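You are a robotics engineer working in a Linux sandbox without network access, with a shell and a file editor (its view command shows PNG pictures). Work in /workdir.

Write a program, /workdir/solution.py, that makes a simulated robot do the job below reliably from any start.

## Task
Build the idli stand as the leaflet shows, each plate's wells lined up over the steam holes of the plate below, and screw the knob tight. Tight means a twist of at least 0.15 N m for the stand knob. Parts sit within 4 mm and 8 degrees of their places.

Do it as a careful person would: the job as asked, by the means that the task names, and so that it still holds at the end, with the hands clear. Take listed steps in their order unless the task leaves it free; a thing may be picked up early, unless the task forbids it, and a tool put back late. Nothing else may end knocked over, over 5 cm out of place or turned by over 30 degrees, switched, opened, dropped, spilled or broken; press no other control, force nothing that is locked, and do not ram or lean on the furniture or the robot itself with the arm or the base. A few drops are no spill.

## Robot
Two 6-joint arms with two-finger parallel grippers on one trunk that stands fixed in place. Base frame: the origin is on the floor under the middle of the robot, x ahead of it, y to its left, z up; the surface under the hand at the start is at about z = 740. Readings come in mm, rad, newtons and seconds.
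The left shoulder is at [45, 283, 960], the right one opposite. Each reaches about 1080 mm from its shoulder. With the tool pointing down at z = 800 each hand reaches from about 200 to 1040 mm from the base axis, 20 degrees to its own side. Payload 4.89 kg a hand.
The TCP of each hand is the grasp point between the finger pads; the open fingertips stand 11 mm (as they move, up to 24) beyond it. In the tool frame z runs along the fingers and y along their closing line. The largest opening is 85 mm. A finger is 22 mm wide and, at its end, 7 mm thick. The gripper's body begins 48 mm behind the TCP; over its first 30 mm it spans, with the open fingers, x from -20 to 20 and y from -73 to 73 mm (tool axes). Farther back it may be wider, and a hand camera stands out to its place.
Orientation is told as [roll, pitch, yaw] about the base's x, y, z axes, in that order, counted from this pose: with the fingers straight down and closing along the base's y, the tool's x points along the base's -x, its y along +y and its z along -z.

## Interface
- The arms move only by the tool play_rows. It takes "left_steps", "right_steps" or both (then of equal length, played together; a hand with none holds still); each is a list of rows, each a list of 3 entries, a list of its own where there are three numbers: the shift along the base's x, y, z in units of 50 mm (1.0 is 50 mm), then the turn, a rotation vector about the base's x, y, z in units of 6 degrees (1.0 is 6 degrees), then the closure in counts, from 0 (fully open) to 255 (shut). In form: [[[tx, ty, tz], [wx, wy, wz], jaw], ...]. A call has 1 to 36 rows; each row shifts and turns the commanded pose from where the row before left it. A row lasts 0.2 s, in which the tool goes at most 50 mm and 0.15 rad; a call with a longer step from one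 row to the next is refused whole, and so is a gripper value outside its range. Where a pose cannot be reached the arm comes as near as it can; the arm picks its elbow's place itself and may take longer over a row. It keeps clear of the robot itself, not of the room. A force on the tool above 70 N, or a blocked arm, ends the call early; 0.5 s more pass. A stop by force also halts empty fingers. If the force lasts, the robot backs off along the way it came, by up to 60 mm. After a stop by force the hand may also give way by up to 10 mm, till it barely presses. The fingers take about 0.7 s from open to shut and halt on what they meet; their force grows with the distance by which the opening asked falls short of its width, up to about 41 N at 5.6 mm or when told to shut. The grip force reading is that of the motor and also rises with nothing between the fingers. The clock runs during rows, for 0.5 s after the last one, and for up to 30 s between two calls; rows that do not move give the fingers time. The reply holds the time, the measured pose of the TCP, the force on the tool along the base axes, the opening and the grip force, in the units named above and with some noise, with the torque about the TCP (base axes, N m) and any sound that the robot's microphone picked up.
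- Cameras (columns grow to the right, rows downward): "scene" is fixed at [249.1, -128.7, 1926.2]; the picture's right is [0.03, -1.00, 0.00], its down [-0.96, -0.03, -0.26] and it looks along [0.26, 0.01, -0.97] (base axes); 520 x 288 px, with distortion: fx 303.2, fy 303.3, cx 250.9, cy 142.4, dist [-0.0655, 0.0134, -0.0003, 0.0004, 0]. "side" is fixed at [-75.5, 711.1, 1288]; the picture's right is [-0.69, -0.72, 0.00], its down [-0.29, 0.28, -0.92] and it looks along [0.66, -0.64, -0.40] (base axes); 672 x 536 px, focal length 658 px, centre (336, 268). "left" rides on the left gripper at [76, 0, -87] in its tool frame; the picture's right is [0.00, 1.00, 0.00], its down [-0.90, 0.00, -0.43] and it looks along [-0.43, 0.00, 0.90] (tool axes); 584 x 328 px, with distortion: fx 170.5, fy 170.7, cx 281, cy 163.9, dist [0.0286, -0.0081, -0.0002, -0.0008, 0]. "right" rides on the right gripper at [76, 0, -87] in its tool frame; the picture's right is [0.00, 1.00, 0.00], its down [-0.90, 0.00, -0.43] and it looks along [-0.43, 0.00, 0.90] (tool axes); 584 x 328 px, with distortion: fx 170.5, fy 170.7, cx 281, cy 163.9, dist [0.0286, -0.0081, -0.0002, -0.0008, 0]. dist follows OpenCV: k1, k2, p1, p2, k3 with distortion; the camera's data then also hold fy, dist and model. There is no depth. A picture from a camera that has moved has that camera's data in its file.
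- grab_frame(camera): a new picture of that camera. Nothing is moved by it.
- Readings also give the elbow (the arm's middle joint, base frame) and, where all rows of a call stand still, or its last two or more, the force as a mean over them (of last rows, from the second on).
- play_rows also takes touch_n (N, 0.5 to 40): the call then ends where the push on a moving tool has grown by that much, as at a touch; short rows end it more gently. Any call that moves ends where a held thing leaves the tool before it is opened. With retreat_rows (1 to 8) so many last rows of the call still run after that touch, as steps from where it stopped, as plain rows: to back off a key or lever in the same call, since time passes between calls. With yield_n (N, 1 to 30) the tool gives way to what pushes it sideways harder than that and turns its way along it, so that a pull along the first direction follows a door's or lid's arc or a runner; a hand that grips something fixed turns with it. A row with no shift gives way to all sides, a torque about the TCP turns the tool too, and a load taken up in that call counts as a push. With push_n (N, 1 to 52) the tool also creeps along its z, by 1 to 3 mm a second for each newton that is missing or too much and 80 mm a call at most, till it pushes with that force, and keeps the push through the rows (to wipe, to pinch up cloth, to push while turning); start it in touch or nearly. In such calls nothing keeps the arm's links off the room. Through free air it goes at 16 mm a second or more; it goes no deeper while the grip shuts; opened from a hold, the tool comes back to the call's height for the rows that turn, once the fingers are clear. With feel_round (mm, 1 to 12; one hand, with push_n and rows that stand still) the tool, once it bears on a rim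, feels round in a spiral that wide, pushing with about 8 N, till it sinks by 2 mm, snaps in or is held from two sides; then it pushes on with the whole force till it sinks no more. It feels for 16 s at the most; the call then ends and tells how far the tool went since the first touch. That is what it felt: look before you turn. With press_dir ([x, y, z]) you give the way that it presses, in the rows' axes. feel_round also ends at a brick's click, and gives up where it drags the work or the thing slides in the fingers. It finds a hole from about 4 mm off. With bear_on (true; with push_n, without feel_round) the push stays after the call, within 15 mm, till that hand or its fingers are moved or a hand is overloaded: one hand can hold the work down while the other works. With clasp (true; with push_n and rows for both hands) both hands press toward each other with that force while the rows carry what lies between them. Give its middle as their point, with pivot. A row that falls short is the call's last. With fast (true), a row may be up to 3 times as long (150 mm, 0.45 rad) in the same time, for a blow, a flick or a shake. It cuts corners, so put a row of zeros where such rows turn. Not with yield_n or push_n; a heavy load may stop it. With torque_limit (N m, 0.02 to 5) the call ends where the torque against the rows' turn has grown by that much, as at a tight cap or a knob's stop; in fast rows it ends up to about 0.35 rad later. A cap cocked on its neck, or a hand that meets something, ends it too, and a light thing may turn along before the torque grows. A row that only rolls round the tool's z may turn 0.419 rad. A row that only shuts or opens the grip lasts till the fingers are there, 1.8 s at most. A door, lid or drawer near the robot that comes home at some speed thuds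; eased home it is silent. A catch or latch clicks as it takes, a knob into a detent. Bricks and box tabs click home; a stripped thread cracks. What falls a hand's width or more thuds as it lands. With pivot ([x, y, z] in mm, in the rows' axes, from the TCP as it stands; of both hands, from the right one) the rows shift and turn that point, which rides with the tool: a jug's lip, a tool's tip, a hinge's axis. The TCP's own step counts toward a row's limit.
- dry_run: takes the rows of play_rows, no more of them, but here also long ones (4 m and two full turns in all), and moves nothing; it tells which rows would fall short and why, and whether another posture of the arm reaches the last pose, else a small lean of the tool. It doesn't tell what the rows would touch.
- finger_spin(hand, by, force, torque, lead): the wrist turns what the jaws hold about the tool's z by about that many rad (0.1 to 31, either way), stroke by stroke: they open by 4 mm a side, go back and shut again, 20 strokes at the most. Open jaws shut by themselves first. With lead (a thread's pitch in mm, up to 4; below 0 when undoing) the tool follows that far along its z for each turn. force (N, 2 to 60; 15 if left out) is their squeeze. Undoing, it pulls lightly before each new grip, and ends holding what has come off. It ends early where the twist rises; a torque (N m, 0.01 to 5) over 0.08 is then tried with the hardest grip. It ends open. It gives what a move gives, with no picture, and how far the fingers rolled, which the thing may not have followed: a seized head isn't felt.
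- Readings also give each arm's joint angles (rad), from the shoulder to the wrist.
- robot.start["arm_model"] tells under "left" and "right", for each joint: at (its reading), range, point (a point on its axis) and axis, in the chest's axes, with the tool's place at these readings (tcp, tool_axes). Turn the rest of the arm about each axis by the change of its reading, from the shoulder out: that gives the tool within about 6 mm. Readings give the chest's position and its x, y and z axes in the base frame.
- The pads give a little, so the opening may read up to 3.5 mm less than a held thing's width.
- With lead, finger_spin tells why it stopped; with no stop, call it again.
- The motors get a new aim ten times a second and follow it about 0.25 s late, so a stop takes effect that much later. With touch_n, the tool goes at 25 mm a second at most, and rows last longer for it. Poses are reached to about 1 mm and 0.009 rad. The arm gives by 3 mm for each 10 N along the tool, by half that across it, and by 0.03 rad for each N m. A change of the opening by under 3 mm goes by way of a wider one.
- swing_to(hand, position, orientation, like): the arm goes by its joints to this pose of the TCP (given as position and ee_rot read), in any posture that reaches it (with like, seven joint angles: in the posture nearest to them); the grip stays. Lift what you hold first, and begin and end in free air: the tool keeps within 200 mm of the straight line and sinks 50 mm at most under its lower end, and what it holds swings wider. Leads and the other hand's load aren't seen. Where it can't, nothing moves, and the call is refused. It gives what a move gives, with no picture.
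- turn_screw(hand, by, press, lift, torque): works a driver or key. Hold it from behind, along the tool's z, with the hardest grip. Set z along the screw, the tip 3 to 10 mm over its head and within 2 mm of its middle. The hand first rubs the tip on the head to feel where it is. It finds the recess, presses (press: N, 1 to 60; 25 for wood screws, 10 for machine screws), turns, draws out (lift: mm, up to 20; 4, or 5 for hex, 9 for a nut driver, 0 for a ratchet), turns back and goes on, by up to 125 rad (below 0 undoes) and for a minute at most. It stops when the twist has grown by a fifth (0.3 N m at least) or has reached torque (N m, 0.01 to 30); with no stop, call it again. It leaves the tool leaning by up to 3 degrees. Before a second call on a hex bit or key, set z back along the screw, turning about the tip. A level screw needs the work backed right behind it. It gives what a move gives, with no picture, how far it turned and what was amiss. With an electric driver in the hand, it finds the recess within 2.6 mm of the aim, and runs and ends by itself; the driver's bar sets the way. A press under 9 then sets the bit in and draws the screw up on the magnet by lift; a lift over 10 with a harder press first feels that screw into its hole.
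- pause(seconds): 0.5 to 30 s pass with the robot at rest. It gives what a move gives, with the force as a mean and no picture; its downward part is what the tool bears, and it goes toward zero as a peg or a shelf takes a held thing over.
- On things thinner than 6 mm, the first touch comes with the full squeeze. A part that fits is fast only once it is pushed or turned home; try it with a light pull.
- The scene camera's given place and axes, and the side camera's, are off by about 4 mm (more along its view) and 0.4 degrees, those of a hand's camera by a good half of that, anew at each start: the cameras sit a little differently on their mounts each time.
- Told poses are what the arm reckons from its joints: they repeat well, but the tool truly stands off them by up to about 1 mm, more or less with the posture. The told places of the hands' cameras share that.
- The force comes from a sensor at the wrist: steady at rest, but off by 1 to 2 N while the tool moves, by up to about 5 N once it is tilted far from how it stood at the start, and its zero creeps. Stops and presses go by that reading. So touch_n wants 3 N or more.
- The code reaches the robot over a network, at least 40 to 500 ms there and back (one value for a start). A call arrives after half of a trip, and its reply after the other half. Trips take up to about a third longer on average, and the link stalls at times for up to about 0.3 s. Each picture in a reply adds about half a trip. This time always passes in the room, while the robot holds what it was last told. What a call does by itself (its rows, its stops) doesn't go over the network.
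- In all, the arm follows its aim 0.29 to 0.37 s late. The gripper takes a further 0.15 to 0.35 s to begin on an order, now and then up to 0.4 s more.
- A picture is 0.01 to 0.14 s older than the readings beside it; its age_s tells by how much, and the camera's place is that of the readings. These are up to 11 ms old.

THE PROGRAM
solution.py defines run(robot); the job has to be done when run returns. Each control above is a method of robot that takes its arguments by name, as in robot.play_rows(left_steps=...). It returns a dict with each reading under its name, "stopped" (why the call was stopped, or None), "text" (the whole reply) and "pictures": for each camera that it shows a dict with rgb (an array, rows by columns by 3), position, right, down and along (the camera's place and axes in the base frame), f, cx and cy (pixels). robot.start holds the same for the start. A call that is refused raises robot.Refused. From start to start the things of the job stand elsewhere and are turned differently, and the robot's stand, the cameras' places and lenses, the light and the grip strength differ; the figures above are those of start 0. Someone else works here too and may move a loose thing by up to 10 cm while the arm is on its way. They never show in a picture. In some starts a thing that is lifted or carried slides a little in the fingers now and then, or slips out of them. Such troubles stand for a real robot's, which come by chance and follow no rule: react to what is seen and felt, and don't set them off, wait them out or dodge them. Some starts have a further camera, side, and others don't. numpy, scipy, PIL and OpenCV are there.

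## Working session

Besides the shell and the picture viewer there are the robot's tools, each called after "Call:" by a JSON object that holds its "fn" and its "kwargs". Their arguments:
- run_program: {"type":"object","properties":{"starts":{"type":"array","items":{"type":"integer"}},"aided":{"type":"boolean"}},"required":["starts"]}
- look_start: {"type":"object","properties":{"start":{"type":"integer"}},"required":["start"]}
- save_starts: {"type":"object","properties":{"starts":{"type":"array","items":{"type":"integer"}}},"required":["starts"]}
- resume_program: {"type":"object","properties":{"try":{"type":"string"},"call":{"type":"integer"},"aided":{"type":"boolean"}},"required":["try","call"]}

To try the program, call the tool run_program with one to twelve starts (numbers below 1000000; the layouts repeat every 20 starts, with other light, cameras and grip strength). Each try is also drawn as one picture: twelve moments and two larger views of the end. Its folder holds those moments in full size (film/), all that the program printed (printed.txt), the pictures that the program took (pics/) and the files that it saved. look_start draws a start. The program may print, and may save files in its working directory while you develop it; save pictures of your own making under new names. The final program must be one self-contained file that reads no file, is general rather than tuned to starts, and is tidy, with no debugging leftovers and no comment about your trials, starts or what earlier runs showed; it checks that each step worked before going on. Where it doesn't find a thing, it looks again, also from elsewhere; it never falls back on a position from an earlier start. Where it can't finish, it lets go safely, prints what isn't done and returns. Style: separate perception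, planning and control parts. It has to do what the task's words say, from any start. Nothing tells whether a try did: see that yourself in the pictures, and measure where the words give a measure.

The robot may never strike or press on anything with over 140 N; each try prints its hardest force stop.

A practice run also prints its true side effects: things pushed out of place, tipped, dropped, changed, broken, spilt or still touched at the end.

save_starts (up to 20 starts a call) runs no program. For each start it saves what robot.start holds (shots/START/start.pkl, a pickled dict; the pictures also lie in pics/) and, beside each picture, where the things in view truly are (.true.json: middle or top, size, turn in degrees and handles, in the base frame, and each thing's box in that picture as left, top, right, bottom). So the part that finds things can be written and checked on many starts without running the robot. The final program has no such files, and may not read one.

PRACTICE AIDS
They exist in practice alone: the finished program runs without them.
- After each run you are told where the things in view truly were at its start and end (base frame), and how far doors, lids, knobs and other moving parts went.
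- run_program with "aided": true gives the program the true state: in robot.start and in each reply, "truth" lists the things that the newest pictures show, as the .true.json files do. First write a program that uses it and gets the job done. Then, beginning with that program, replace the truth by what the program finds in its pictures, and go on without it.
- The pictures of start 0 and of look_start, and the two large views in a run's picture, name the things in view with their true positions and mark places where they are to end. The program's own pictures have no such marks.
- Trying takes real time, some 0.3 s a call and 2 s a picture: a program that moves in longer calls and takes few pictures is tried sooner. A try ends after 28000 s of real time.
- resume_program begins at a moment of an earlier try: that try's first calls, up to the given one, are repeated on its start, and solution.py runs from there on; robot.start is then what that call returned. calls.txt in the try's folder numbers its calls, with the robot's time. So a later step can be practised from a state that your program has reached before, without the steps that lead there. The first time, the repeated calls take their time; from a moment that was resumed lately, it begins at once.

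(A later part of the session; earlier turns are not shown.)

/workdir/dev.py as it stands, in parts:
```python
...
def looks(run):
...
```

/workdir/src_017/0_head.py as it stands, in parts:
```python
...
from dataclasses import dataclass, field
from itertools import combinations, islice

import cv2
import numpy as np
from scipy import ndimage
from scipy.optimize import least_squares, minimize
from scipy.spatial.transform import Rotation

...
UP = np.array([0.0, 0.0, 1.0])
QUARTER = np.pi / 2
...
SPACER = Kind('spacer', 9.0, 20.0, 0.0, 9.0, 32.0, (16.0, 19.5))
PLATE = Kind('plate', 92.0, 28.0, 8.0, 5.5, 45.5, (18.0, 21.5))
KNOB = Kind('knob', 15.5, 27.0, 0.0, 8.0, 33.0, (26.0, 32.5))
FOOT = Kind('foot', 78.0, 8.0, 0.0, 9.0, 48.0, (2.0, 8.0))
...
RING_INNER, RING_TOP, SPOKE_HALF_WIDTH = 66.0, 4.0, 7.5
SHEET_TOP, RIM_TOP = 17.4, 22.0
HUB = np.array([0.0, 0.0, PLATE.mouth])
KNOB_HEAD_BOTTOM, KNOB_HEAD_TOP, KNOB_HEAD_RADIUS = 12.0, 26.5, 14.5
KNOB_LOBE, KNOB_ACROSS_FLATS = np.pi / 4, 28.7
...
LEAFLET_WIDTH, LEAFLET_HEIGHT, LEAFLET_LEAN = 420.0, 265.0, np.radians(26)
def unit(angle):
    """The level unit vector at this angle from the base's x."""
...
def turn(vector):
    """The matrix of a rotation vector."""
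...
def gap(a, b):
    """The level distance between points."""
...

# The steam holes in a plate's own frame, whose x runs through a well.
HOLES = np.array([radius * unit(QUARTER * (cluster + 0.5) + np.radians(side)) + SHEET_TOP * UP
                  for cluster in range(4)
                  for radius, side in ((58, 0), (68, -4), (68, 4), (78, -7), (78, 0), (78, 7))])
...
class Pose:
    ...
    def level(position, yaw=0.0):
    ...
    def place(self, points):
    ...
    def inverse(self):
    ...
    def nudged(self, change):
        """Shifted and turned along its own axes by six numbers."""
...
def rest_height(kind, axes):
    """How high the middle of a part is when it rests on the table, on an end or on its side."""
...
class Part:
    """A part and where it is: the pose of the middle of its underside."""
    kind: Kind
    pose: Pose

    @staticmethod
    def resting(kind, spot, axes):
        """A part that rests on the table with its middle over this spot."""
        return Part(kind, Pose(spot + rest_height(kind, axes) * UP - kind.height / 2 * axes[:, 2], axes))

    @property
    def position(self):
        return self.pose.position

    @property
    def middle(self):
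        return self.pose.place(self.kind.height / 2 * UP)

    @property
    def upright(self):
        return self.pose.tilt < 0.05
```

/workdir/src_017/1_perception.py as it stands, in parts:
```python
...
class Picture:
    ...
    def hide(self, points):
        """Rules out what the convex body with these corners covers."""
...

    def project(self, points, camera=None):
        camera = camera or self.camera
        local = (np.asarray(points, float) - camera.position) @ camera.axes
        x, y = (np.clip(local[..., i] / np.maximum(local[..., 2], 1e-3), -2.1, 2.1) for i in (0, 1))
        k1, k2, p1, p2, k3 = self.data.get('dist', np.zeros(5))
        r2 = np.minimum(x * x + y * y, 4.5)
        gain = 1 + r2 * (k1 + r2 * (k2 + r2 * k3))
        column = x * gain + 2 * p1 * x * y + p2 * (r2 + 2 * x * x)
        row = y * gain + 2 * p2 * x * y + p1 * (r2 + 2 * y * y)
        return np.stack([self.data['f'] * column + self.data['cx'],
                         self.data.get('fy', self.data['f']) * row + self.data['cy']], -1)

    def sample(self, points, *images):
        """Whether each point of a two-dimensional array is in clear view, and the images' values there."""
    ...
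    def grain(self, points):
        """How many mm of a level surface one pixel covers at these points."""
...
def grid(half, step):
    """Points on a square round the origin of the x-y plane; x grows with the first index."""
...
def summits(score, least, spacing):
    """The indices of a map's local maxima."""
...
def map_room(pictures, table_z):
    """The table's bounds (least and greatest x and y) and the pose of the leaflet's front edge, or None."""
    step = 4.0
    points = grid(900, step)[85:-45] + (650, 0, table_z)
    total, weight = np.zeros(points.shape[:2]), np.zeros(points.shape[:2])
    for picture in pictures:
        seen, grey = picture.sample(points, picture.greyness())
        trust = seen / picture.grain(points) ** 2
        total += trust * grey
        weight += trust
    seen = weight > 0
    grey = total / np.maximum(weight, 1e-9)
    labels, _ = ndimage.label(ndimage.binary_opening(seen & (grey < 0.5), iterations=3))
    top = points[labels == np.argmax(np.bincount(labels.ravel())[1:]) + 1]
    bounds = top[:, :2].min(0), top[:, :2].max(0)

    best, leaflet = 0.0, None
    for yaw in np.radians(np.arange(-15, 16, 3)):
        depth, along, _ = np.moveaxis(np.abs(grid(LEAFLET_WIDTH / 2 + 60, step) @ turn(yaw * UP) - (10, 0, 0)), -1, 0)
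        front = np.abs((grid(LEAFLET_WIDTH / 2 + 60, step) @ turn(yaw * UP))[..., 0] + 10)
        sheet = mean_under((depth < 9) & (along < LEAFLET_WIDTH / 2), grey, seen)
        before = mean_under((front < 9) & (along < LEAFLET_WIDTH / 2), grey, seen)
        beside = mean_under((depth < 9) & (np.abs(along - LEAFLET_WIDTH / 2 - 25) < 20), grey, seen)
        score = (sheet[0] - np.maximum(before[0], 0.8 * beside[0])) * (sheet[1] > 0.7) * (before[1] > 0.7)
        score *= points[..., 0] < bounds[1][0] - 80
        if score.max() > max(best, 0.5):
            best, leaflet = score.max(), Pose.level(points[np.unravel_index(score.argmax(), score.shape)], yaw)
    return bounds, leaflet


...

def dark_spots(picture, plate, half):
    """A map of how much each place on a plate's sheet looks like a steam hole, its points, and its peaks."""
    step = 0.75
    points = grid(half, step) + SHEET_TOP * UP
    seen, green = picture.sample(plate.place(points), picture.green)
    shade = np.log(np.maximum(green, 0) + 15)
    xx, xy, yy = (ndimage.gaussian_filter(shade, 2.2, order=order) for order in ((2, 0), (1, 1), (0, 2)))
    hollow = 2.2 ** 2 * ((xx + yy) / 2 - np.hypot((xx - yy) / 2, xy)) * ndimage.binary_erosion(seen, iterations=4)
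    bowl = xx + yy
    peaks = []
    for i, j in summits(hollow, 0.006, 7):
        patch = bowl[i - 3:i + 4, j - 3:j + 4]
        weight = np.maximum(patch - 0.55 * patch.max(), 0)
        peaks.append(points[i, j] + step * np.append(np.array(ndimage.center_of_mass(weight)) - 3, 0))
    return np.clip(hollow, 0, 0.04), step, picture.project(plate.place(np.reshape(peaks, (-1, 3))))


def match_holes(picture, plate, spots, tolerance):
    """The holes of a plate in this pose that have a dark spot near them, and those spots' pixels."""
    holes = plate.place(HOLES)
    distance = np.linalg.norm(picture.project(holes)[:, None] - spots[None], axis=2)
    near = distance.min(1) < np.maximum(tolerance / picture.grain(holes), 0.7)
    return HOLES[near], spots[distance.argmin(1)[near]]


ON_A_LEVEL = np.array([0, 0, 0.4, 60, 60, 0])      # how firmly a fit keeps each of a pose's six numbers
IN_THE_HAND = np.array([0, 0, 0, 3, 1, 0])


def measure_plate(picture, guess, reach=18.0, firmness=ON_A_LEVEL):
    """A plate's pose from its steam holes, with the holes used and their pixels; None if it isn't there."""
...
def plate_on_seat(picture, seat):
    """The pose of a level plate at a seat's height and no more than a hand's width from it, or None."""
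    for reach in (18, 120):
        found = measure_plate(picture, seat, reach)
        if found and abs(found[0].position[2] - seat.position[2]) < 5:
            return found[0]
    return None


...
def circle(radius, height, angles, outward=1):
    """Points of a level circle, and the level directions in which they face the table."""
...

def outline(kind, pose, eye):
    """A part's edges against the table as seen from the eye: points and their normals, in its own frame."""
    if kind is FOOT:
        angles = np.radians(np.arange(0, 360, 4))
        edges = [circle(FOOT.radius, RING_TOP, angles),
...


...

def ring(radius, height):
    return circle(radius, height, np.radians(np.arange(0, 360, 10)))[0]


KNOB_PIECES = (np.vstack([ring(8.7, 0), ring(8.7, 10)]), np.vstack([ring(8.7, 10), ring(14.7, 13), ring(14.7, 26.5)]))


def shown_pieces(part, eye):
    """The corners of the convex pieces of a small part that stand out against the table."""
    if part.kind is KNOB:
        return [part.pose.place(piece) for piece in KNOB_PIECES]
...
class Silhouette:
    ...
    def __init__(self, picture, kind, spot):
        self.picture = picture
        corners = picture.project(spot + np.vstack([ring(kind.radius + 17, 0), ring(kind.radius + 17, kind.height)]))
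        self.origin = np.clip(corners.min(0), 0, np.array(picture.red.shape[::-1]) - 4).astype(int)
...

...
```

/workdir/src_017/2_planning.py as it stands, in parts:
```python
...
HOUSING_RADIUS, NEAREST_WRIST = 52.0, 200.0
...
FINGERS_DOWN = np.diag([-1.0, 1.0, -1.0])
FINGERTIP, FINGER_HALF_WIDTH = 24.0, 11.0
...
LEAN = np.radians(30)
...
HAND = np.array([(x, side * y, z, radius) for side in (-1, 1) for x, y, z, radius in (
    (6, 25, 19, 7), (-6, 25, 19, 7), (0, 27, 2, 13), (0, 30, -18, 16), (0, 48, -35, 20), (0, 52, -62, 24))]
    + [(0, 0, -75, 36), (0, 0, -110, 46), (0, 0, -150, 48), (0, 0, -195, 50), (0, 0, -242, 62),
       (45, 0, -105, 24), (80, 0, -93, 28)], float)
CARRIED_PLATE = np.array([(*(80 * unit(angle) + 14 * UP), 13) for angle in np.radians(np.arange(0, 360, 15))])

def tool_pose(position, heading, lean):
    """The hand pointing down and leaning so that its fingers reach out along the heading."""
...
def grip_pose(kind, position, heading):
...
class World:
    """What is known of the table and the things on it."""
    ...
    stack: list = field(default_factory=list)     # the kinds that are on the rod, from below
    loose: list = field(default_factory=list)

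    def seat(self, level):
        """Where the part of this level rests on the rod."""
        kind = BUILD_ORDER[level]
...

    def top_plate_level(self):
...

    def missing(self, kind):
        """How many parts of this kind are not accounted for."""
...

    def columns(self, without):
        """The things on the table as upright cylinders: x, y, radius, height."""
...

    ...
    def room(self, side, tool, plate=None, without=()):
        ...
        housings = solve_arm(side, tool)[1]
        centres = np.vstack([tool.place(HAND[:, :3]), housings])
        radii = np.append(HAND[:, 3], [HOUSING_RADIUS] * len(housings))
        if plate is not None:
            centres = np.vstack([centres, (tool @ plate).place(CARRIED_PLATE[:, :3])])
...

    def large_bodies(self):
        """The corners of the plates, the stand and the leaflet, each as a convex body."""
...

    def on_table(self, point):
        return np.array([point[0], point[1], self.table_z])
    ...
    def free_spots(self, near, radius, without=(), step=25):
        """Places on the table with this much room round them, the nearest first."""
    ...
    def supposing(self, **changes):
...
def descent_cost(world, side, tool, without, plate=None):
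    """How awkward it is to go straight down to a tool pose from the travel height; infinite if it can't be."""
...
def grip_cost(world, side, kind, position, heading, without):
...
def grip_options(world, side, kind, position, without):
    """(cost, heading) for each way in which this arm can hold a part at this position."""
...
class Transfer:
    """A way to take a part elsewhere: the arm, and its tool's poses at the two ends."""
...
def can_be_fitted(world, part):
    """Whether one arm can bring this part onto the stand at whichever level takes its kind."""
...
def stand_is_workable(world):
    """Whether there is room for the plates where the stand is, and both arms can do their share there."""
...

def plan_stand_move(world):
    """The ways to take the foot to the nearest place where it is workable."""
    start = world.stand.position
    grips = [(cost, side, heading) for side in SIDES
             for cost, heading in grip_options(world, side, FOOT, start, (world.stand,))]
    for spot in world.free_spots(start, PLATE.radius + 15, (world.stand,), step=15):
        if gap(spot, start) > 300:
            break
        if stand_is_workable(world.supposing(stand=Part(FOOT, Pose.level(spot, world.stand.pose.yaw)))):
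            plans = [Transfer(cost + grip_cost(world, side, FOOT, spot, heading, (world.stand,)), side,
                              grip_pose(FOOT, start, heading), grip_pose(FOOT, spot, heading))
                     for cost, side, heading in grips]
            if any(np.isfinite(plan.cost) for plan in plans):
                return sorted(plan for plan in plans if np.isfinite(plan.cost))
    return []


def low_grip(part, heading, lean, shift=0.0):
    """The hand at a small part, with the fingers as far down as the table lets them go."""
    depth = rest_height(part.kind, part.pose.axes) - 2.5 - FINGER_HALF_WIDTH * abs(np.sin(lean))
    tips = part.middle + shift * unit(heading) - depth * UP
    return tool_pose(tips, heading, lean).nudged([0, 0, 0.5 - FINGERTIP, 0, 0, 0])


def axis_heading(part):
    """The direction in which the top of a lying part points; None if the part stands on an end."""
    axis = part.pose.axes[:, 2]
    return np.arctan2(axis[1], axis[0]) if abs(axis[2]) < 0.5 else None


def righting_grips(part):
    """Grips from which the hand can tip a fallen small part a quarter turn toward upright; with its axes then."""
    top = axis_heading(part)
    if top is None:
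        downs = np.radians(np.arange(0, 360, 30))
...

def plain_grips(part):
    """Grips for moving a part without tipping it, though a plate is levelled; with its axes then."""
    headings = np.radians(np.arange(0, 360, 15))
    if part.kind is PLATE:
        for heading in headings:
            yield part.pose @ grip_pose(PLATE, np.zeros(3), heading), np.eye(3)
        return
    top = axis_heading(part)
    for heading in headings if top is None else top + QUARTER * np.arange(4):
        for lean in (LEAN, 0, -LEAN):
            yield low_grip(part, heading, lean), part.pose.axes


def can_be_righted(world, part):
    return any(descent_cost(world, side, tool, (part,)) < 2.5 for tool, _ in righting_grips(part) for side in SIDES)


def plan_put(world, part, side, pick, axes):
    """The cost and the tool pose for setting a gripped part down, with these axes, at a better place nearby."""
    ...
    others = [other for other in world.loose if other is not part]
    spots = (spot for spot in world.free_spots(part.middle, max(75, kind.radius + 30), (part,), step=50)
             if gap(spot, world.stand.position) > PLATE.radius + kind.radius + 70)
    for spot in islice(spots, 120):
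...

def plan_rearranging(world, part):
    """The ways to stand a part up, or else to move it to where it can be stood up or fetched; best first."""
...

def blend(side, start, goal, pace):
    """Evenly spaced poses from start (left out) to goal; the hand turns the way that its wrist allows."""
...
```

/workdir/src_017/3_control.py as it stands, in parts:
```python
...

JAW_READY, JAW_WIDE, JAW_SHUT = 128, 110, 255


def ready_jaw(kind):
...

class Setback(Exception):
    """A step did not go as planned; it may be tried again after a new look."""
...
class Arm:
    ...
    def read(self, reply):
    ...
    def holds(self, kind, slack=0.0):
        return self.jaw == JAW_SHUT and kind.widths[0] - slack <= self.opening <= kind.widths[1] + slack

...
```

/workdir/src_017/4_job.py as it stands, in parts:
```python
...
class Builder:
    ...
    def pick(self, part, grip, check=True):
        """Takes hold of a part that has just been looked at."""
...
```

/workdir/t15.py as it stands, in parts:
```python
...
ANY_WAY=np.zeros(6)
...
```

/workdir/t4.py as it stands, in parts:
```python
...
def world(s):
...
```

```bash
cd /workdir && python3 - <<'EOF'
import re
def sub(path, old, new, count=1):
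    s=open(path).read()
    assert s.count(old)>=1, (path, old[:60])
    assert count!=1 or s.count(old)==1, ('many', path, old[:60])
    open(path,'w').write(s.replace(old,new))
H='src/0_head.py'; P='src/1_perception.py'
sub(H,"from itertools import combinations, islice\n","from itertools import combinations, islice, permutations\n")
sub(H,"from scipy import ndimage\n","from scipy import ndimage\nfrom scipy.cluster.hierarchy import fclusterdata\n")
sub(H,"SHEET_TOP, RIM_TOP = 17.4, 22.0\n","SHEET_TOP, RIM_TOP = 17.4, 22.0\nWELL_RADIUS, WELL_FLOOR = 33.0, 2.0\n")
sub(H,"""# The steam holes in a plate's own frame, whose x runs through a well.
""","""# The wells and the steam holes in a plate's own frame.
WELLS = 50 * unit(QUARTER * np.arange(4))
""")
sub(H,"""    kind: Kind
    pose: Pose

    @staticmethod
    def resting""","""    kind: Kind
    pose: Pose
    perched: bool = False     # it rests on another thing
    checked: bool = True      # it is known which way up it is

    @staticmethod
    def resting""")
sub(H,"        return self.pose.tilt < 0.05\n","        return self.pose.tilt < 0.05 and not self.perched\n")

sub(P,"""    def project(self, points, camera=None):""","""    def without(self, bodies):
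        \"\"\"A copy in which some convex bodies are ruled out.\"\"\"
        picture = copy(self)
        picture.clear = self.clear.copy()
        for body in bodies:
            picture.hide(body)
        return picture

    def project(self, points, camera=None):""")
sub(P,"""        depth, along, _ = np.moveaxis(np.abs(grid(LEAFLET_WIDTH / 2 + 60, step) @ turn(yaw * UP) - (10, 0, 0)), -1, 0)
        front = np.abs((grid(LEAFLET_WIDTH / 2 + 60, step) @ turn(yaw * UP))[..., 0] + 10)
""","""        local = grid(LEAFLET_WIDTH / 2 + 60, step) @ turn(yaw * UP)
        depth, front, along = np.abs([local[..., 0] - 10, local[..., 0] + 10, local[..., 1]])
""")
sub(P,'''def dark_spots(picture, plate, half):
    """A map of how much each place on a plate's sheet looks like a steam hole, its points, and its peaks."""''',
'''def dark_spots(picture, plate, half, least=0.006):
    """A map of how much each place on a plate's sheet looks like a steam hole, its step, and its peaks' places."""''')
sub(P,"for i, j in summits(hollow, 0.006, 7):","for i, j in summits(hollow, least, 7):")
sub(P,"return np.clip(hollow, 0, 0.04), step, picture.project(plate.place(np.reshape(peaks, (-1, 3))))","return np.clip(hollow, 0, 0.04), step, plate.place(np.reshape(peaks, (-1, 3)))")
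sub(P,"""    holes = plate.place(HOLES)
    distance =""","""    holes, spots = plate.place(HOLES), picture.project(spots)
    distance =""")
sub(P,"IN_THE_HAND = np.array([0, 0, 0, 3, 1, 0])\n","IN_THE_HAND = np.array([0, 0, 0, 3, 1, 0])\nANY_WAY = np.zeros(6)\n")
sub(P,"""        found = measure_plate(picture, seat, reach)
        if found and abs(found[0].position[2] - seat.position[2]) < 5:
            return found[0]
""","""        found = measure_plate(picture, seat, reach)
        free = found and measure_plate(picture, found[0], 3, ANY_WAY)
        if free and free[0].tilt < 0.09 and abs(found[0].position[2] - seat.position[2]) < 5:
            return found[0]
""")
sub(P,"""def outline(kind, pose, eye):""","""def ring(radius, height):
    return circle(radius, height, np.radians(np.arange(0, 360, 10)))[0]


def drum(radius, bottom, top):
    \"\"\"The corners of an upright cylinder.\"\"\"
    return np.vstack([ring(radius, bottom), ring(radius, top)])


def outline(kind, pose, eye):""")
sub(P,"""def ring(radius, height):
    return circle(radius, height, np.radians(np.arange(0, 360, 10)))[0]


KNOB_PIECES = (np.vstack([ring(8.7, 0), ring(8.7, 10)]), np.vstack([ring(8.7, 10), ring(14.7, 13), ring(14.7, 26.5)]))
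""","""KNOB_PIECES = (drum(8.7, 0, 10), np.vstack([ring(8.7, 10), drum(14.7, 13, KNOB_HEAD_TOP)]))
""")
sub(P,"corners = picture.project(spot + np.vstack([ring(kind.radius + 17, 0), ring(kind.radius + 17, kind.height)]))","corners = picture.project(spot + drum(kind.radius + 17, 0, kind.height))")
s=open(P).read().rstrip('\n')+'''


# ---- Finding parts that have fallen onto other things ------------------------------------------------

def guess_plates(picture, centre):
    """Poses, however tilted, of plates near a point that would explain three clusters of dark spots; best first."""
    spots = dark_spots(picture, Pose.level(centre + 15 * UP), 230, 0.045)[2]
    if len(spots) < 12:
        return []
    labels = fclusterdata(spots, 18, 'distance')
    clusters = [spots[labels == label].mean(0) for label in np.unique(labels) if 4 <= np.sum(labels == label) <= 8]
    model, guesses = HOLES.reshape(4, 6, 3).mean(1)[:3], []
    for a, b, c in permutations(clusters, 3):
        if np.cross(b - a, c - b)[2] > 0 and max(gap(a, b), gap(b, c)) < 190:
            rays = picture.camera.inverse().place([a, b, c])
            _, turns, shifts = cv2.solveP3P(model, rays[:, :2] / rays[:, 2:], np.eye(3), None, cv2.SOLVEPNP_AP3P)
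            poses = [picture.camera @ Pose(shift.ravel(), turn(vector.ravel()))
                     for vector, shift in zip(turns, shifts) if np.isfinite([vector, shift]).all()]
            guesses += [(len(match_holes(picture, pose, spots, 3.0)[0]), pose) for pose in poses
                        if pose.tilt < 1.25 and -20 < pose.position[2] - centre[2] < 150]
    return [pose for count, pose in sorted(guesses, key=lambda guess: -guess[0])[:12] if count >= 12]


def find_plates(pictures, centre):
    """The poses of the plates near a point on the table, however they lie; the surest first."""
    found = []
    for picture in pictures:
        fits = []
        for guess in guess_plates(picture, centre):
            if all(np.linalg.norm(guess.position - pose.position) > 25 for pose, _, _ in fits):
                fit = measure_plate(picture, guess, 5, ANY_WAY)
                fits += [fit] if fit and len(fit[1]) >= 17 else []
        found += [(len(holes) - np.mean(picture.grain(pose.place(holes))), pose) for pose, holes, _ in fits]
    plates = []
    for _, pose in sorted(found, key=lambda entry: -entry[0]):
        if all(np.linalg.norm(pose.position - other.position) > 25 for other in plates):
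            plates.append(pose)
    return plates


def floor_height(kind, points):
    """The height of the foot's or a plate's upper face at some points of its own frame."""
    if kind is FOOT:
        return np.full(len(points), RING_TOP / 2)
    inside = np.minimum(gap(points[:, None], WELLS).min(1) / WELL_RADIUS, 1)
    return WELL_FLOOR + (SHEET_TOP - WELL_FLOOR) * inside ** 2


def own_edges(kind):
    """Points along the edges that the bare foot or a bare plate shows from above."""
    angles = np.radians(np.arange(0, 360, 0.5))
    if kind is FOOT:
        rings = [circle(radius, z, angles)[0] for radius in (FOOT.radius, RING_INNER) for z in (0, RING_TOP)]
        spoke = np.array([(x, side * SPOKE_HALF_WIDTH, z) for x in np.arange(-RING_INNER, RING_INNER)
                          for side in (-1, 1) for z in (0, RING_TOP)])
        return np.vstack([*rings, spoke, spoke[:, [1, 0, 2]]])
    rings = [circle(PLATE.radius - inset, z, angles)[0] for inset, z in ((0, RIM_TOP), (3, RIM_TOP), (6, SHEET_TOP))]
    return np.vstack([*rings, *(well + circle(WELL_RADIUS, SHEET_TOP, angles)[0] for well in WELLS),
                      *(hole + ring(1.5, 0) for hole in HOLES)])


class StrayEdges:
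    """The sharp edges in a picture of the foot or a plate that are not that thing's own."""

    def __init__(self, picture, support):
        self.picture = picture
        hub = drum(15, RING_TOP, FOOT.height) if support.kind is FOOT else drum(11, SHEET_TOP, PLATE.height + 1)
        free = picture.without([support.pose.place(hub)]).clear
        for pixel in np.rint(picture.project(support.pose.place(own_edges(support.kind)))).astype(int):
            cv2.circle(free, pixel.tolist(), 1, 0, -1)
        shade = np.log(picture.green + 15)
        shade -= 0.8 * ndimage.gaussian_filter(shade, 2.5)
        slopes = [ndimage.gaussian_filter(shade, 0.6, order=order) for order in ((0, 1), (1, 0))]
        self.maps = np.dstack([free * slopes[0], free * slopes[1], free])

    def along_outline(self, corners, middles):
        """For a convex body at each of some nearby places: the shares of its outline with an edge, and in view."""
        centre = middles.mean(0)
        hull = cv2.convexHull(self.picture.project(centre + corners).astype(np.float32))[:, 0]
        hull = np.vstack([hull, hull[:1]])
        lengths = np.append(0, np.cumsum(np.linalg.norm(np.diff(hull, axis=0), axis=1)))
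        points = np.column_stack([np.interp(np.linspace(0, lengths[-1], 33), lengths, column) for column in hull.T])
        along = np.diff(points, axis=0)
        normals = along[:, ::-1] * (1, -1) / np.maximum(np.linalg.norm(along, axis=1, keepdims=True), 1e-6)
        pixels = points[:-1] + along / 2 + (self.picture.project(middles) - self.picture.project(centre))[:, None]
        values = cv2.remap(self.maps, pixels.astype(np.float32), None, cv2.INTER_LINEAR)
        return np.minimum(np.abs((values[..., :2] * normals).sum(-1)) / 0.12, 1).mean(1), values[..., 2].mean(1)


def find_perched(pictures, support, kind):
    """Ways in which a spacer or knob might lie on the foot or a plate: (how well the pictures bear it out, part)."""
    views = [StrayEdges(picture, support) for picture in pictures]
    corners = (np.vstack(KNOB_PIECES) if kind is KNOB else drum(kind.radius, 0, kind.height)) - kind.height / 2 * UP
    attitudes = [turn(QUARTER * unit(angle)) for angle in np.linspace(0, np.pi * (1 + (kind is KNOB)), 12, False)]
    attitudes += [np.eye(3), FINGERS_DOWN] if kind is KNOB else [np.eye(3)]
    cells, found = grid(90, 18).reshape(-1, 3), []
    for cell in cells[np.abs(gap(cells, HUB) - 51) < 37]:
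        points = cell + grid(9, 1.5).reshape(-1, 3)
        middles = support.pose.place(points + np.outer(floor_height(support.kind, points) + kind.radius, UP))
        for axes in attitudes:
            edged, seen = np.mean([view.along_outline(corners @ axes.T, middles) for view in views], axis=0)
            score = edged / (seen + 0.25)
            pose = Pose(middles[score.argmax()] - kind.height / 2 * axes[:, 2], axes)
            found.append((score.max(), Part(kind, pose, perched=True)))
    return found
'''
s=s.replace("[np.eye(3), FINGERS_DOWN] if kind is KNOB","[np.eye(3), turn([np.pi, 0, 0])] if kind is KNOB")
open(P,'w').write(s+'\n')
EOF
cat > t19.py <<'EOF'
from dev import *
# strict plate_on_seat: true and false cases
import collections
def old(picture, seat):
    for reach in (18, 120):
        found = measure_plate(picture, seat, reach)
        if found and abs(found[0].position[2] - seat.position[2]) < 5: return found
res=[]
for run in sorted(glob.glob('runs/01[67]_*/looks.pkl')):
    name=run.split('/')[1]
    for i,p in enumerate(looks(name)):
        tag=p.d['tag']; level=p.d['level']
        if tag.endswith('check_plate'): lv=level
        elif (tag.endswith('look_at_stand') or tag.endswith('check_before_threading') and p.d['load'][0]!='plate') and level>=2: lv=(level-2)//2*2+1
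        else: continue
        w=World(table_z=p.d['table'],stand=Part(FOOT,Pose.level(*p.d['stand']))); seat=w.seat(lv)
        f=old(p,seat)
        T=[t for t in p.d['truth'] if 'plate' in t['name'] and abs(t['centre'][2]-14-seat.position[2])<4 and t['tilt']<7]
        if not f:
            if T: print(name,i,'old none but true', T[0]['tilt'])
            continue
        free=measure_plate(p,f[0],3,ANY_WAY)
        ok=bool(T) and gap(np.array(T[0]['centre']),f[0].position)<5
        res.append((ok,len(f[1]),len(free[1]) if free else 0,np.degrees(free[0].tilt) if free else 99))
        if not ok or not free or free[0].tilt>0.06 or len(f[1])<13: print(name,i,tag[-30:],res[-1],T and T[0]['tilt'])
R=np.array(res,float); print(len(R),np.percentile(R[R[:,0]>0],[0,5,50,95,100],axis=0))
EOF
time python3 t19.py
```

```text
017_start42 41 check_seat/check_plate (False, 14, 14, np.float64(1.3554613087383476)) []
017_start42 75 it_next/check_before_threading (False, 10, 10, np.float64(0.6924042620730305)) []
017_start42 81 it_next/check_before_threading (False, 10, 10, np.float64(1.2554347914921316)) []
017_start42 93 it_next/check_before_threading (False, 8, 12, np.float64(3.7891435992302944)) []
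017_start42 99 it_next/check_before_threading (False, 11, 11, np.float64(3.647697740688206)) []
017_start42 105 it_next/check_before_threading (False, 9, 9, np.float64(2.5173971497137293)) []
017_start42 111 it_next/check_before_threading (False, 9, 8, np.float64(2.425523062193494)) []
017_start42 117 it_next/check_before_threading (False, 11, 12, np.float64(1.8083245128632406)) []
017_start42 123 it_next/check_before_threading (False, 12, 10, np.float64(1.302731505667086)) []
017_start42 129 it_next/check_before_threading (False, 8, 12, np.float64(3.4586449382530855)) []
017_start42 135 it_next/check_before_threading (False, 9, 9, np.float64(2.943156722505341)) []
017_start42 141 it_next/check_before_threading (False, 8, 9, np.float64(3.106493280191016)) []
017_start42 147 it_next/check_before_threading (False, 10, 8, np.float64(0.7699140497124615)) []
017_start42 153 it_next/check_before_threading (False, 10, 9, np.float64(0.48767244166674806)) []
017_start42 159 it_next/check_before_threading (False, 12, 9, np.float64(0.4047831149648227)) []
017_start43 52 check_seat/check_plate (False, 9, 11, np.float64(4.61478431510054)) []
017_start43 53 check_seat/check_plate (False, 11, 15, np.float64(6.648460287549719)) []
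017_start43 93 it_next/check_before_threading (False, 11, 15, np.float64(6.49281037839323)) []
017_start43 99 it_next/check_before_threading (False, 10, 15, np.float64(7.004366594459269)) []
017_start43 105 it_next/check_before_threading (False, 10, 10, np.float64(3.8909105872778826)) []
017_start43 117 it_next/check_before_threading (False, 8, 8, np.float64(4.198265248261823)) []
017_start43 123 it_next/check_before_threading (False, 8, 8, np.float64(2.8880430942493245)) []
017_start43 129 it_next/check_before_threading (False, 8, 0, 99) []
017_start43 147 it_next/check_before_threading (False, 9, 8, np.float64(1.9784293611024617)) []
017_start43 153 it_next/check_before_threading (False, 8, 8, np.float64(3.84602829440443)) []
017_start44 94 check_seat/check_plate (False, 10, 10, np.float64(1.427308982786959)) []
017_start44 95 check_seat/check_plate (False, 9, 10, np.float64(0.06013790471426553)) []
017_start44 96 check_seat/check_plate (False, 8, 9, np.float64(2.1130263794859943)) []
017_start44 104 check_seat/look_at_stand (False, 9, 11, np.float64(6.852332671307564)) []
017_start47 36 check_seat/check_plate (False, 9, 12, np.float64(3.5413792640181154)) []
017_start47 42 it_next/check_before_threading (False, 13, 13, np.float64(0.9661096597301407)) []
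017_start47 48 it_next/check_before_threading (False, 13, 14, np.float64(1.1096222252541945)) []
017_start47 54 it_next/check_before_threading (False, 12, 13, np.float64(1.0167397087085743)) []
017_start47 60 it_next/check_before_threading (False, 12, 14, np.float64(1.2651037759002182)) []
017_start47 66 it_next/check_before_threading (False, 14, 14, np.float64(1.152277241667841)) []
017_start47 72 it_next/check_before_threading (False, 13, 13, np.float64(0.8264901813046567)) []
017_start47 78 it_next/check_before_threading (False, 12, 13, np.float64(0.8616532130085403)) []
017_start48 43 check_seat/check_plate (False, 8, 11, np.float64(2.144048953327094)) []
017_start48 44 check_seat/check_plate (False, 8, 13, np.float64(3.0130360929349442)) []
017_start48 45 check_seat/check_plate (False, 8, 10, np.float64(4.288409634003788)) []
017_start48 46 check_seat/check_plate (False, 8, 11, np.float64(2.9018227889716806)) []
017_start48 47 check_seat/check_plate (False, 8, 9, np.float64(2.8659790640100797)) []
017_start48 48 check_seat/check_plate (False, 11, 10, np.float64(2.94434702357173)) []
017_start48 49 check_seat/check_plate (False, 8, 13, np.float64(3.1925092134814)) []
017_start48 51 check_seat/check_plate (False, 11, 13, np.float64(2.1297939883448214)) []
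017_start48 52 check_seat/check_plate (False, 9, 10, np.float64(2.4718237326367367)) []
017_start48 53 check_seat/check_plate (False, 8, 11, np.float64(3.085404379148615)) []
017_start48 54 check_seat/check_plate (False, 8, 12, np.float64(3.0930945050737737)) []
017_start48 55 check_seat/check_plate (False, 9, 10, np.float64(2.6356335360245415)) []
017_start48 56 check_seat/check_plate (False, 9, 10, np.float64(2.964135123984376)) []
017_start48 57 check_seat/check_plate (False, 8, 11, np.float64(3.1683615848240385)) []
017_start48 58 check_seat/check_plate (False, 8, 11, np.float64(2.9481988172850535)) []
017_start48 60 check_seat/check_plate (False, 12, 13, np.float64(2.0789525126922617)) []
017_start48 61 check_seat/check_plate (False, 8, 12, np.float64(2.957618407200043)) []
206 [[ 1.   15.   15.    0.02]
 [ 1.   17.   17.55  0.04]
 [ 1.   24.   24.    0.15]
 [ 1.   24.   24.    0.62]
 [ 1.   24.   24.    2.23]]
real	0m38.052s
user	0m34.852s
sys	0m1.799s
```

```bash
cd /workdir && python3 - <<'EOF'
s=open('t19.py').read()
s=s.replace("free=measure_plate(p,f[0],3,ANY_WAY)","vis=p.sample(f[0].place(HOLES)[None])[0].sum()")
s=s.replace("res.append((ok,len(f[1]),len(free[1]) if free else 0,np.degrees(free[0].tilt) if free else 99))","res.append((ok,len(f[1]),vis,len(f[1])/vis))")
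s=s[:s.index("        if not ok or not free")]+"R=np.array(res,float); print(len(R)); print(np.percentile(R[R[:,0]>0],[0,2,5,50,95,100],axis=0)); print(np.percentile(R[R[:,0]==0],[0,50,80,95,100],axis=0))\n"
open('t19.py','w').write(s)
EOF
python3 t19.py
```

```text
206
[[ 1.   15.   17.    0.81]
 [ 1.   17.   18.    0.82]
 [ 1.   17.   18.    0.86]
 [ 1.   24.   24.    1.  ]
 [ 1.   24.   24.    1.  ]
 [ 1.   24.   24.    1.  ]]
[[ 0.    8.   18.    0.33]
 [ 0.    9.   23.    0.42]
 [ 0.   11.4  24.    0.5 ]
 [ 0.   13.   24.    0.57]
 [ 0.   14.   24.    0.61]]
```

```bash
cd /workdir && cat > ed.py <<'EOF'
H='src/0_head.py'; P='src/1_perception.py'; L='src/2_planning.py'; C='src/3_control.py'; J='src/4_job.py'
def sub(path, old, new):
    s=open(path).read()
    assert s.count(old)==1, (s.count(old), path, old[:70])
    open(path,'w').write(s.replace(old,new))
def between(path, start, end, new):
    """replace from start (inclusive) up to end (exclusive)"""
    s=open(path).read()
    assert s.count(start)==1, (s.count(start), start)
    i=s.index(start); j=s.index(end,i+len(start))
    open(path,'w').write(s[:i]+new+s[j:])
EOF
python3 - <<'EOF'
from ed import *
sub(P,"""        free = found and measure_plate(picture, found[0], 3, ANY_WAY)
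        if free and free[0].tilt < 0.09 and abs(found[0].position[2] - seat.position[2]) < 5:
            return found[0]
""","""        if found and abs(found[0].position[2] - seat.position[2]) < 5:
            pose, holes, _ = found
            if len(holes) >= max(11, 0.7 * picture.sample(pose.place([HOLES]))[0].sum()):
                return pose
""")
sub(L,"""CARRIED_PLATE =""","""HAND_BEHIND_FINGERS = HAND[HAND[:, 2] < -30]
CARRIED_PLATE =""")
sub(L,"""    loose: list = field(default_factory=list)

""","""    loose: list = field(default_factory=list)
    hand: np.ndarray = field(default_factory=HAND.copy)     # as much of it as has to keep clear of things

""")
sub(L,"""    def columns(self, without):""","""    def lacking(self):
        \"\"\"The kinds of which a part is not accounted for.\"\"\"
        return [FOOT] * (self.stand is None) + [kind for kind in (PLATE, KNOB, SPACER) if self.missing(kind)]

    def supports(self):
        \"\"\"The things that a small part may have fallen onto.\"\"\"
        top = self.top_plate_level()
        return [self.stand if top is None else Part(PLATE, self.seat(top)),
                *(part for part in self.loose if part.kind is PLATE and part.upright)]

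    def columns(self, without):""")
sub(L,"""        centres = np.vstack([tool.place(HAND[:, :3]), housings])
        radii = np.append(HAND[:, 3], [HOUSING_RADIUS] * len(housings))
""","""        centres = np.vstack([tool.place(self.hand[:, :3]), housings])
        radii = np.append(self.hand[:, 3], [HOUSING_RADIUS] * len(housings))
""")
between(L,"    def large_bodies(self):","    def on_table(self, point):",'''    def leaflet_bodies(self):
        """The corners of the leaflet, if there is one, as a convex body."""
        corners = [(4 + height * np.tan(LEAFLET_LEAN), side * LEAFLET_WIDTH / 2, height)
                   for side in (-1, 1) for height in (0, LEAFLET_HEIGHT)]
        return [] if self.leaflet is None else [self.leaflet.place(corners)]

    def large_bodies(self):
        """The corners of the plates, the stand and the leaflet, each as a convex body."""
        small = [part for part in self.loose if part.kind is not PLATE]
        return [np.vstack([ring(radius * (0.85 if radius == PLATE.radius else 1), 0),
                           ring(radius + 1.5, height - 6 * (radius == PLATE.radius))]) + (x, y, self.table_z)
                for x, y, radius, height in self.columns(small)] + self.leaflet_bodies()

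''')
between(L,"def plan_stand_move(world):","def axis_heading(part):",'''def plan_stand_move(world):
    """The ways to take the stand by its rod to the nearest place where it is workable."""
    stand = world.stand
    above = max(0.0, FOOT.height + SPACER.height * len(world.stack) + 29 - FOOT.grip_height) * UP
    grips = [(cost, side, heading) for side in SIDES
             for cost, heading in grip_options(world, side, FOOT, stand.position + above, (stand,))]
    for spot in world.free_spots(stand.position, PLATE.radius + 15, (stand,), step=15):
        if gap(spot, stand.position) > 300 or KNOB in world.stack:
            break
        if stand_is_workable(world.supposing(stand=Part(FOOT, Pose.level(spot, stand.pose.yaw)))):
            plans = [Transfer(cost + grip_cost(world, side, FOOT, spot + above, heading, (stand,)), side,
                              grip_pose(FOOT, stand.position + above, heading), grip_pose(FOOT, spot + above, heading))
                     for cost, side, heading in grips]
            if any(np.isfinite(plan.cost) for plan in plans):
                return sorted(plan for plan in plans if np.isfinite(plan.cost))
    return []


def plan_turning(world, plate, angle):
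    """The ways to turn the top plate where it sits."""
    plans = [Transfer(cost + grip_cost(world, side, PLATE, plate.position, heading + angle, (world.stand,)), side,
                      grip_pose(PLATE, plate.position, heading), grip_pose(PLATE, plate.position, heading + angle))
             for side in SIDES for cost, heading in grip_options(world, side, PLATE, plate.position, (world.stand,))]
    return sorted(plan for plan in plans if np.isfinite(plan.cost))


def low_grip(part, heading, lean, shift=0.0, spare=2.5):
    """The hand at a small part, with the fingers as far down as what it rests on lets them go."""
    depth = rest_height(part.kind, part.pose.axes) - spare - FINGER_HALF_WIDTH * abs(np.sin(lean))
    tips = part.middle + shift * unit(heading) - depth * UP
    return tool_pose(tips, heading, lean).nudged([0, 0, 0.5 - FINGERTIP, 0, 0, 0])


''')
between(L,"def plain_grips(part):","def can_be_righted(world, part):",'''def plain_grips(part):
    """Grips for moving a part without tipping it, though a plate is levelled; with its axes then."""
    headings = np.radians(np.arange(0, 360, 15))
    if part.kind is PLATE:
        tools = (part.pose @ grip_pose(PLATE, np.zeros(3), heading) for heading in headings)
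        return [(tool, np.eye(3)) for tool in tools if abs(tool.axes[2, 1]) < 0.35 and tool.axes[2, 2] < -0.5]
    top = axis_heading(part)
    return [(low_grip(part, heading, lean), part.pose.axes)
            for heading in (headings if top is None else top + QUARTER * np.arange(4)) for lean in (LEAN, 0, -LEAN)]


def rough_grips(part):
    """Grips for getting a small part out of a tight spot, though it may turn in the fingers; with its axes."""
    return [(low_grip(part, heading, lean, spare=5), part.pose.axes)
            for heading in np.radians(np.arange(0, 360, 15)) for lean in np.radians((30, 15, 0, -15, -30))]


''')
sub(L,"""    spots = (spot for spot in world.free_spots(part.middle, max(75, kind.radius + 30), (part,), step=50)
""","""    leaving = () if world.lacking() else (part,)     # what is lacking may lie hidden where the part is now
    spots = (spot for spot in world.free_spots(part.middle, max(75, kind.radius + 30), leaving, step=50)
""")
between(L,"def plan_rearranging(world, part):","def blend(side, start, goal, pace):",'''def plan_with_grips(world, part, grips, penalty):
    """For each arm, the ways to move a part with the two best of some grips."""
    at_foot = world.top_plate_level() is None and gap(part.middle, world.stand.position) < FOOT.radius + 35
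    near = world.supposing(hand=HAND_BEHIND_FINGERS) if part.perched or at_foot else world
    plans = []
    for side in SIDES:
        picks = [(descent_cost(near, side, tool, (part,)), tool, axes) for tool, axes in grips]
        for cost, tool, axes in sorted(picks, key=lambda pick: pick[0])[:2]:
            put_cost, put = plan_put(world, part, side, tool, axes) if np.isfinite(cost) else (np.inf, None)
            if put is not None:
                plans.append(Transfer(penalty + cost + put_cost, side, tool, put))
    return plans


def plan_rearranging(world, part):
    """The ways to stand a part up, or else to move it to where it can be stood up or fetched; best first."""
    if part.kind is PLATE:
        return sorted(plan_with_grips(world, part, plain_grips(part), 0))
    plans = []
    if not part.perched and gap(part.middle, world.stand.position) > FOOT.radius + 35:
        plans += plan_with_grips(world, part, [] if part.upright else list(righting_grips(part)), 0)
        plans += plan_with_grips(world, part, plain_grips(part), 10)
    return sorted(plans or plan_with_grips(world, part, rough_grips(part), 0))


def clearing_moves(world):
    """The things that may have to be moved before the work goes on, with the ways to do it; the most urgent first."""
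    fallen = sorted((part for part in world.loose if not part.upright), key=lambda part: -part.middle[2])
    yield from ((part, plan_rearranging(world, part)) for part in fallen)
    cramped = not stand_is_workable(world)
    if cramped and not world.stack:
        yield world.stand, plan_stand_move(world)
    awkward = [part for part in world.loose if part.upright and not can_be_fitted(world, part)]
    yield from ((part, plan_rearranging(world, part)) for part in awkward)
    if cramped and world.stack:
        yield world.stand, plan_stand_move(world)
    for plate in world.loose:
        if plate.kind is PLATE and any(part.kind is not PLATE and gap(part.middle, plate.middle) < PLATE.radius + 35
                                       for part in fallen + awkward):
            yield plate, plan_rearranging(world, plate)


def way_out(world, plate):
    """The shift that frees a loose plate whose rim may be tucked under one on the stand."""
    top, axis = world.top_plate_level(), world.stand.position
    rim = plate.pose.place(ring(PLATE.radius, RIM_TOP))
    under = [] if top is None else rim[rim[:, 2] < world.seat(top).position[2] + SHEET_TOP]
    overlap = max([0.0, *(PLATE.radius + 6 - gap(point, axis) for point in under)])
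    return overlap * (plate.position - axis) * (1, 1, 0) / gap(plate.position, axis) + 3 * UP


''')
sub(C,"JAW_READY, JAW_WIDE, JAW_SHUT = 128, 110, 255\n","JAW_READY, JAW_WIDE, JAW_SHUT = 128, 110, 255\nREADY_OPENING, MM_PER_COUNT = 42.8, 0.31\n")
sub(C,"""class Setback(Exception):""","""def jaw_for(opening):
    return round(JAW_READY + (READY_OPENING - opening) / MM_PER_COUNT)


class Setback(Exception):""")
sub(C,"return self.jaw == JAW_SHUT and kind.widths[0] - slack <= self.opening <= kind.widths[1] + slack","return self.jaw == JAW_SHUT and max(kind.widths[0] - slack, 2) <= self.opening <= kind.widths[1] + slack")
EOF
grep -n "stand_is_workable" -A12 src/2_planning.py | head -30
```

```text
266:def stand_is_workable(world):
267-    """Whether there is room for the plates where the stand is, and both arms can do their share there."""
268-    if not world.is_free(world.stand.position, PLATE.radius + 6, (world.stand,)) or screwing_side(world) is None:
269-        return False
270-    for part in world.loose:
271-        sides = [side for side in SIDES if grip_options(world, side, part.kind, part.position, (part, world.stand))]
272-        ends = [world.seat(level).position for level in (0, 6)]
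273-        if sides and not any(all(len(grip_options(world, side, SPACER, end, (part, world.stand))) >= 3
274-                                 for end in ends) for side in sides):
275-            return False
276-    return True
277-
278-
--
288:        if stand_is_workable(world.supposing(stand=Part(FOOT, Pose.level(spot, stand.pose.yaw)))):
289-            plans = [Transfer(cost + grip_cost(world, side, FOOT, spot + above, heading, (stand,)), side,
290-                              grip_pose(FOOT, stand.position + above, heading), grip_pose(FOOT, spot + above, heading))
291-                     for cost, side, heading in grips]
292-            if any(np.isfinite(plan.cost) for plan in plans):
293-                return sorted(plan for plan in plans if np.isfinite(plan.cost))
294-    return []
295-
296-
297-def plan_turning(world, plate, angle):
298-    """The ways to turn the top plate where it sits."""
299-    plans = [Transfer(cost + grip_cost(world, side, PLATE, plate.position, heading + angle, (world.stand,)), side,
300-                      grip_pose(PLATE, plate.position, heading), grip_pose(PLATE, plate.position, heading + angle))
--
406:    cramped = not stand_is_workable(world)
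407-    if cramped and not world.stack:
```

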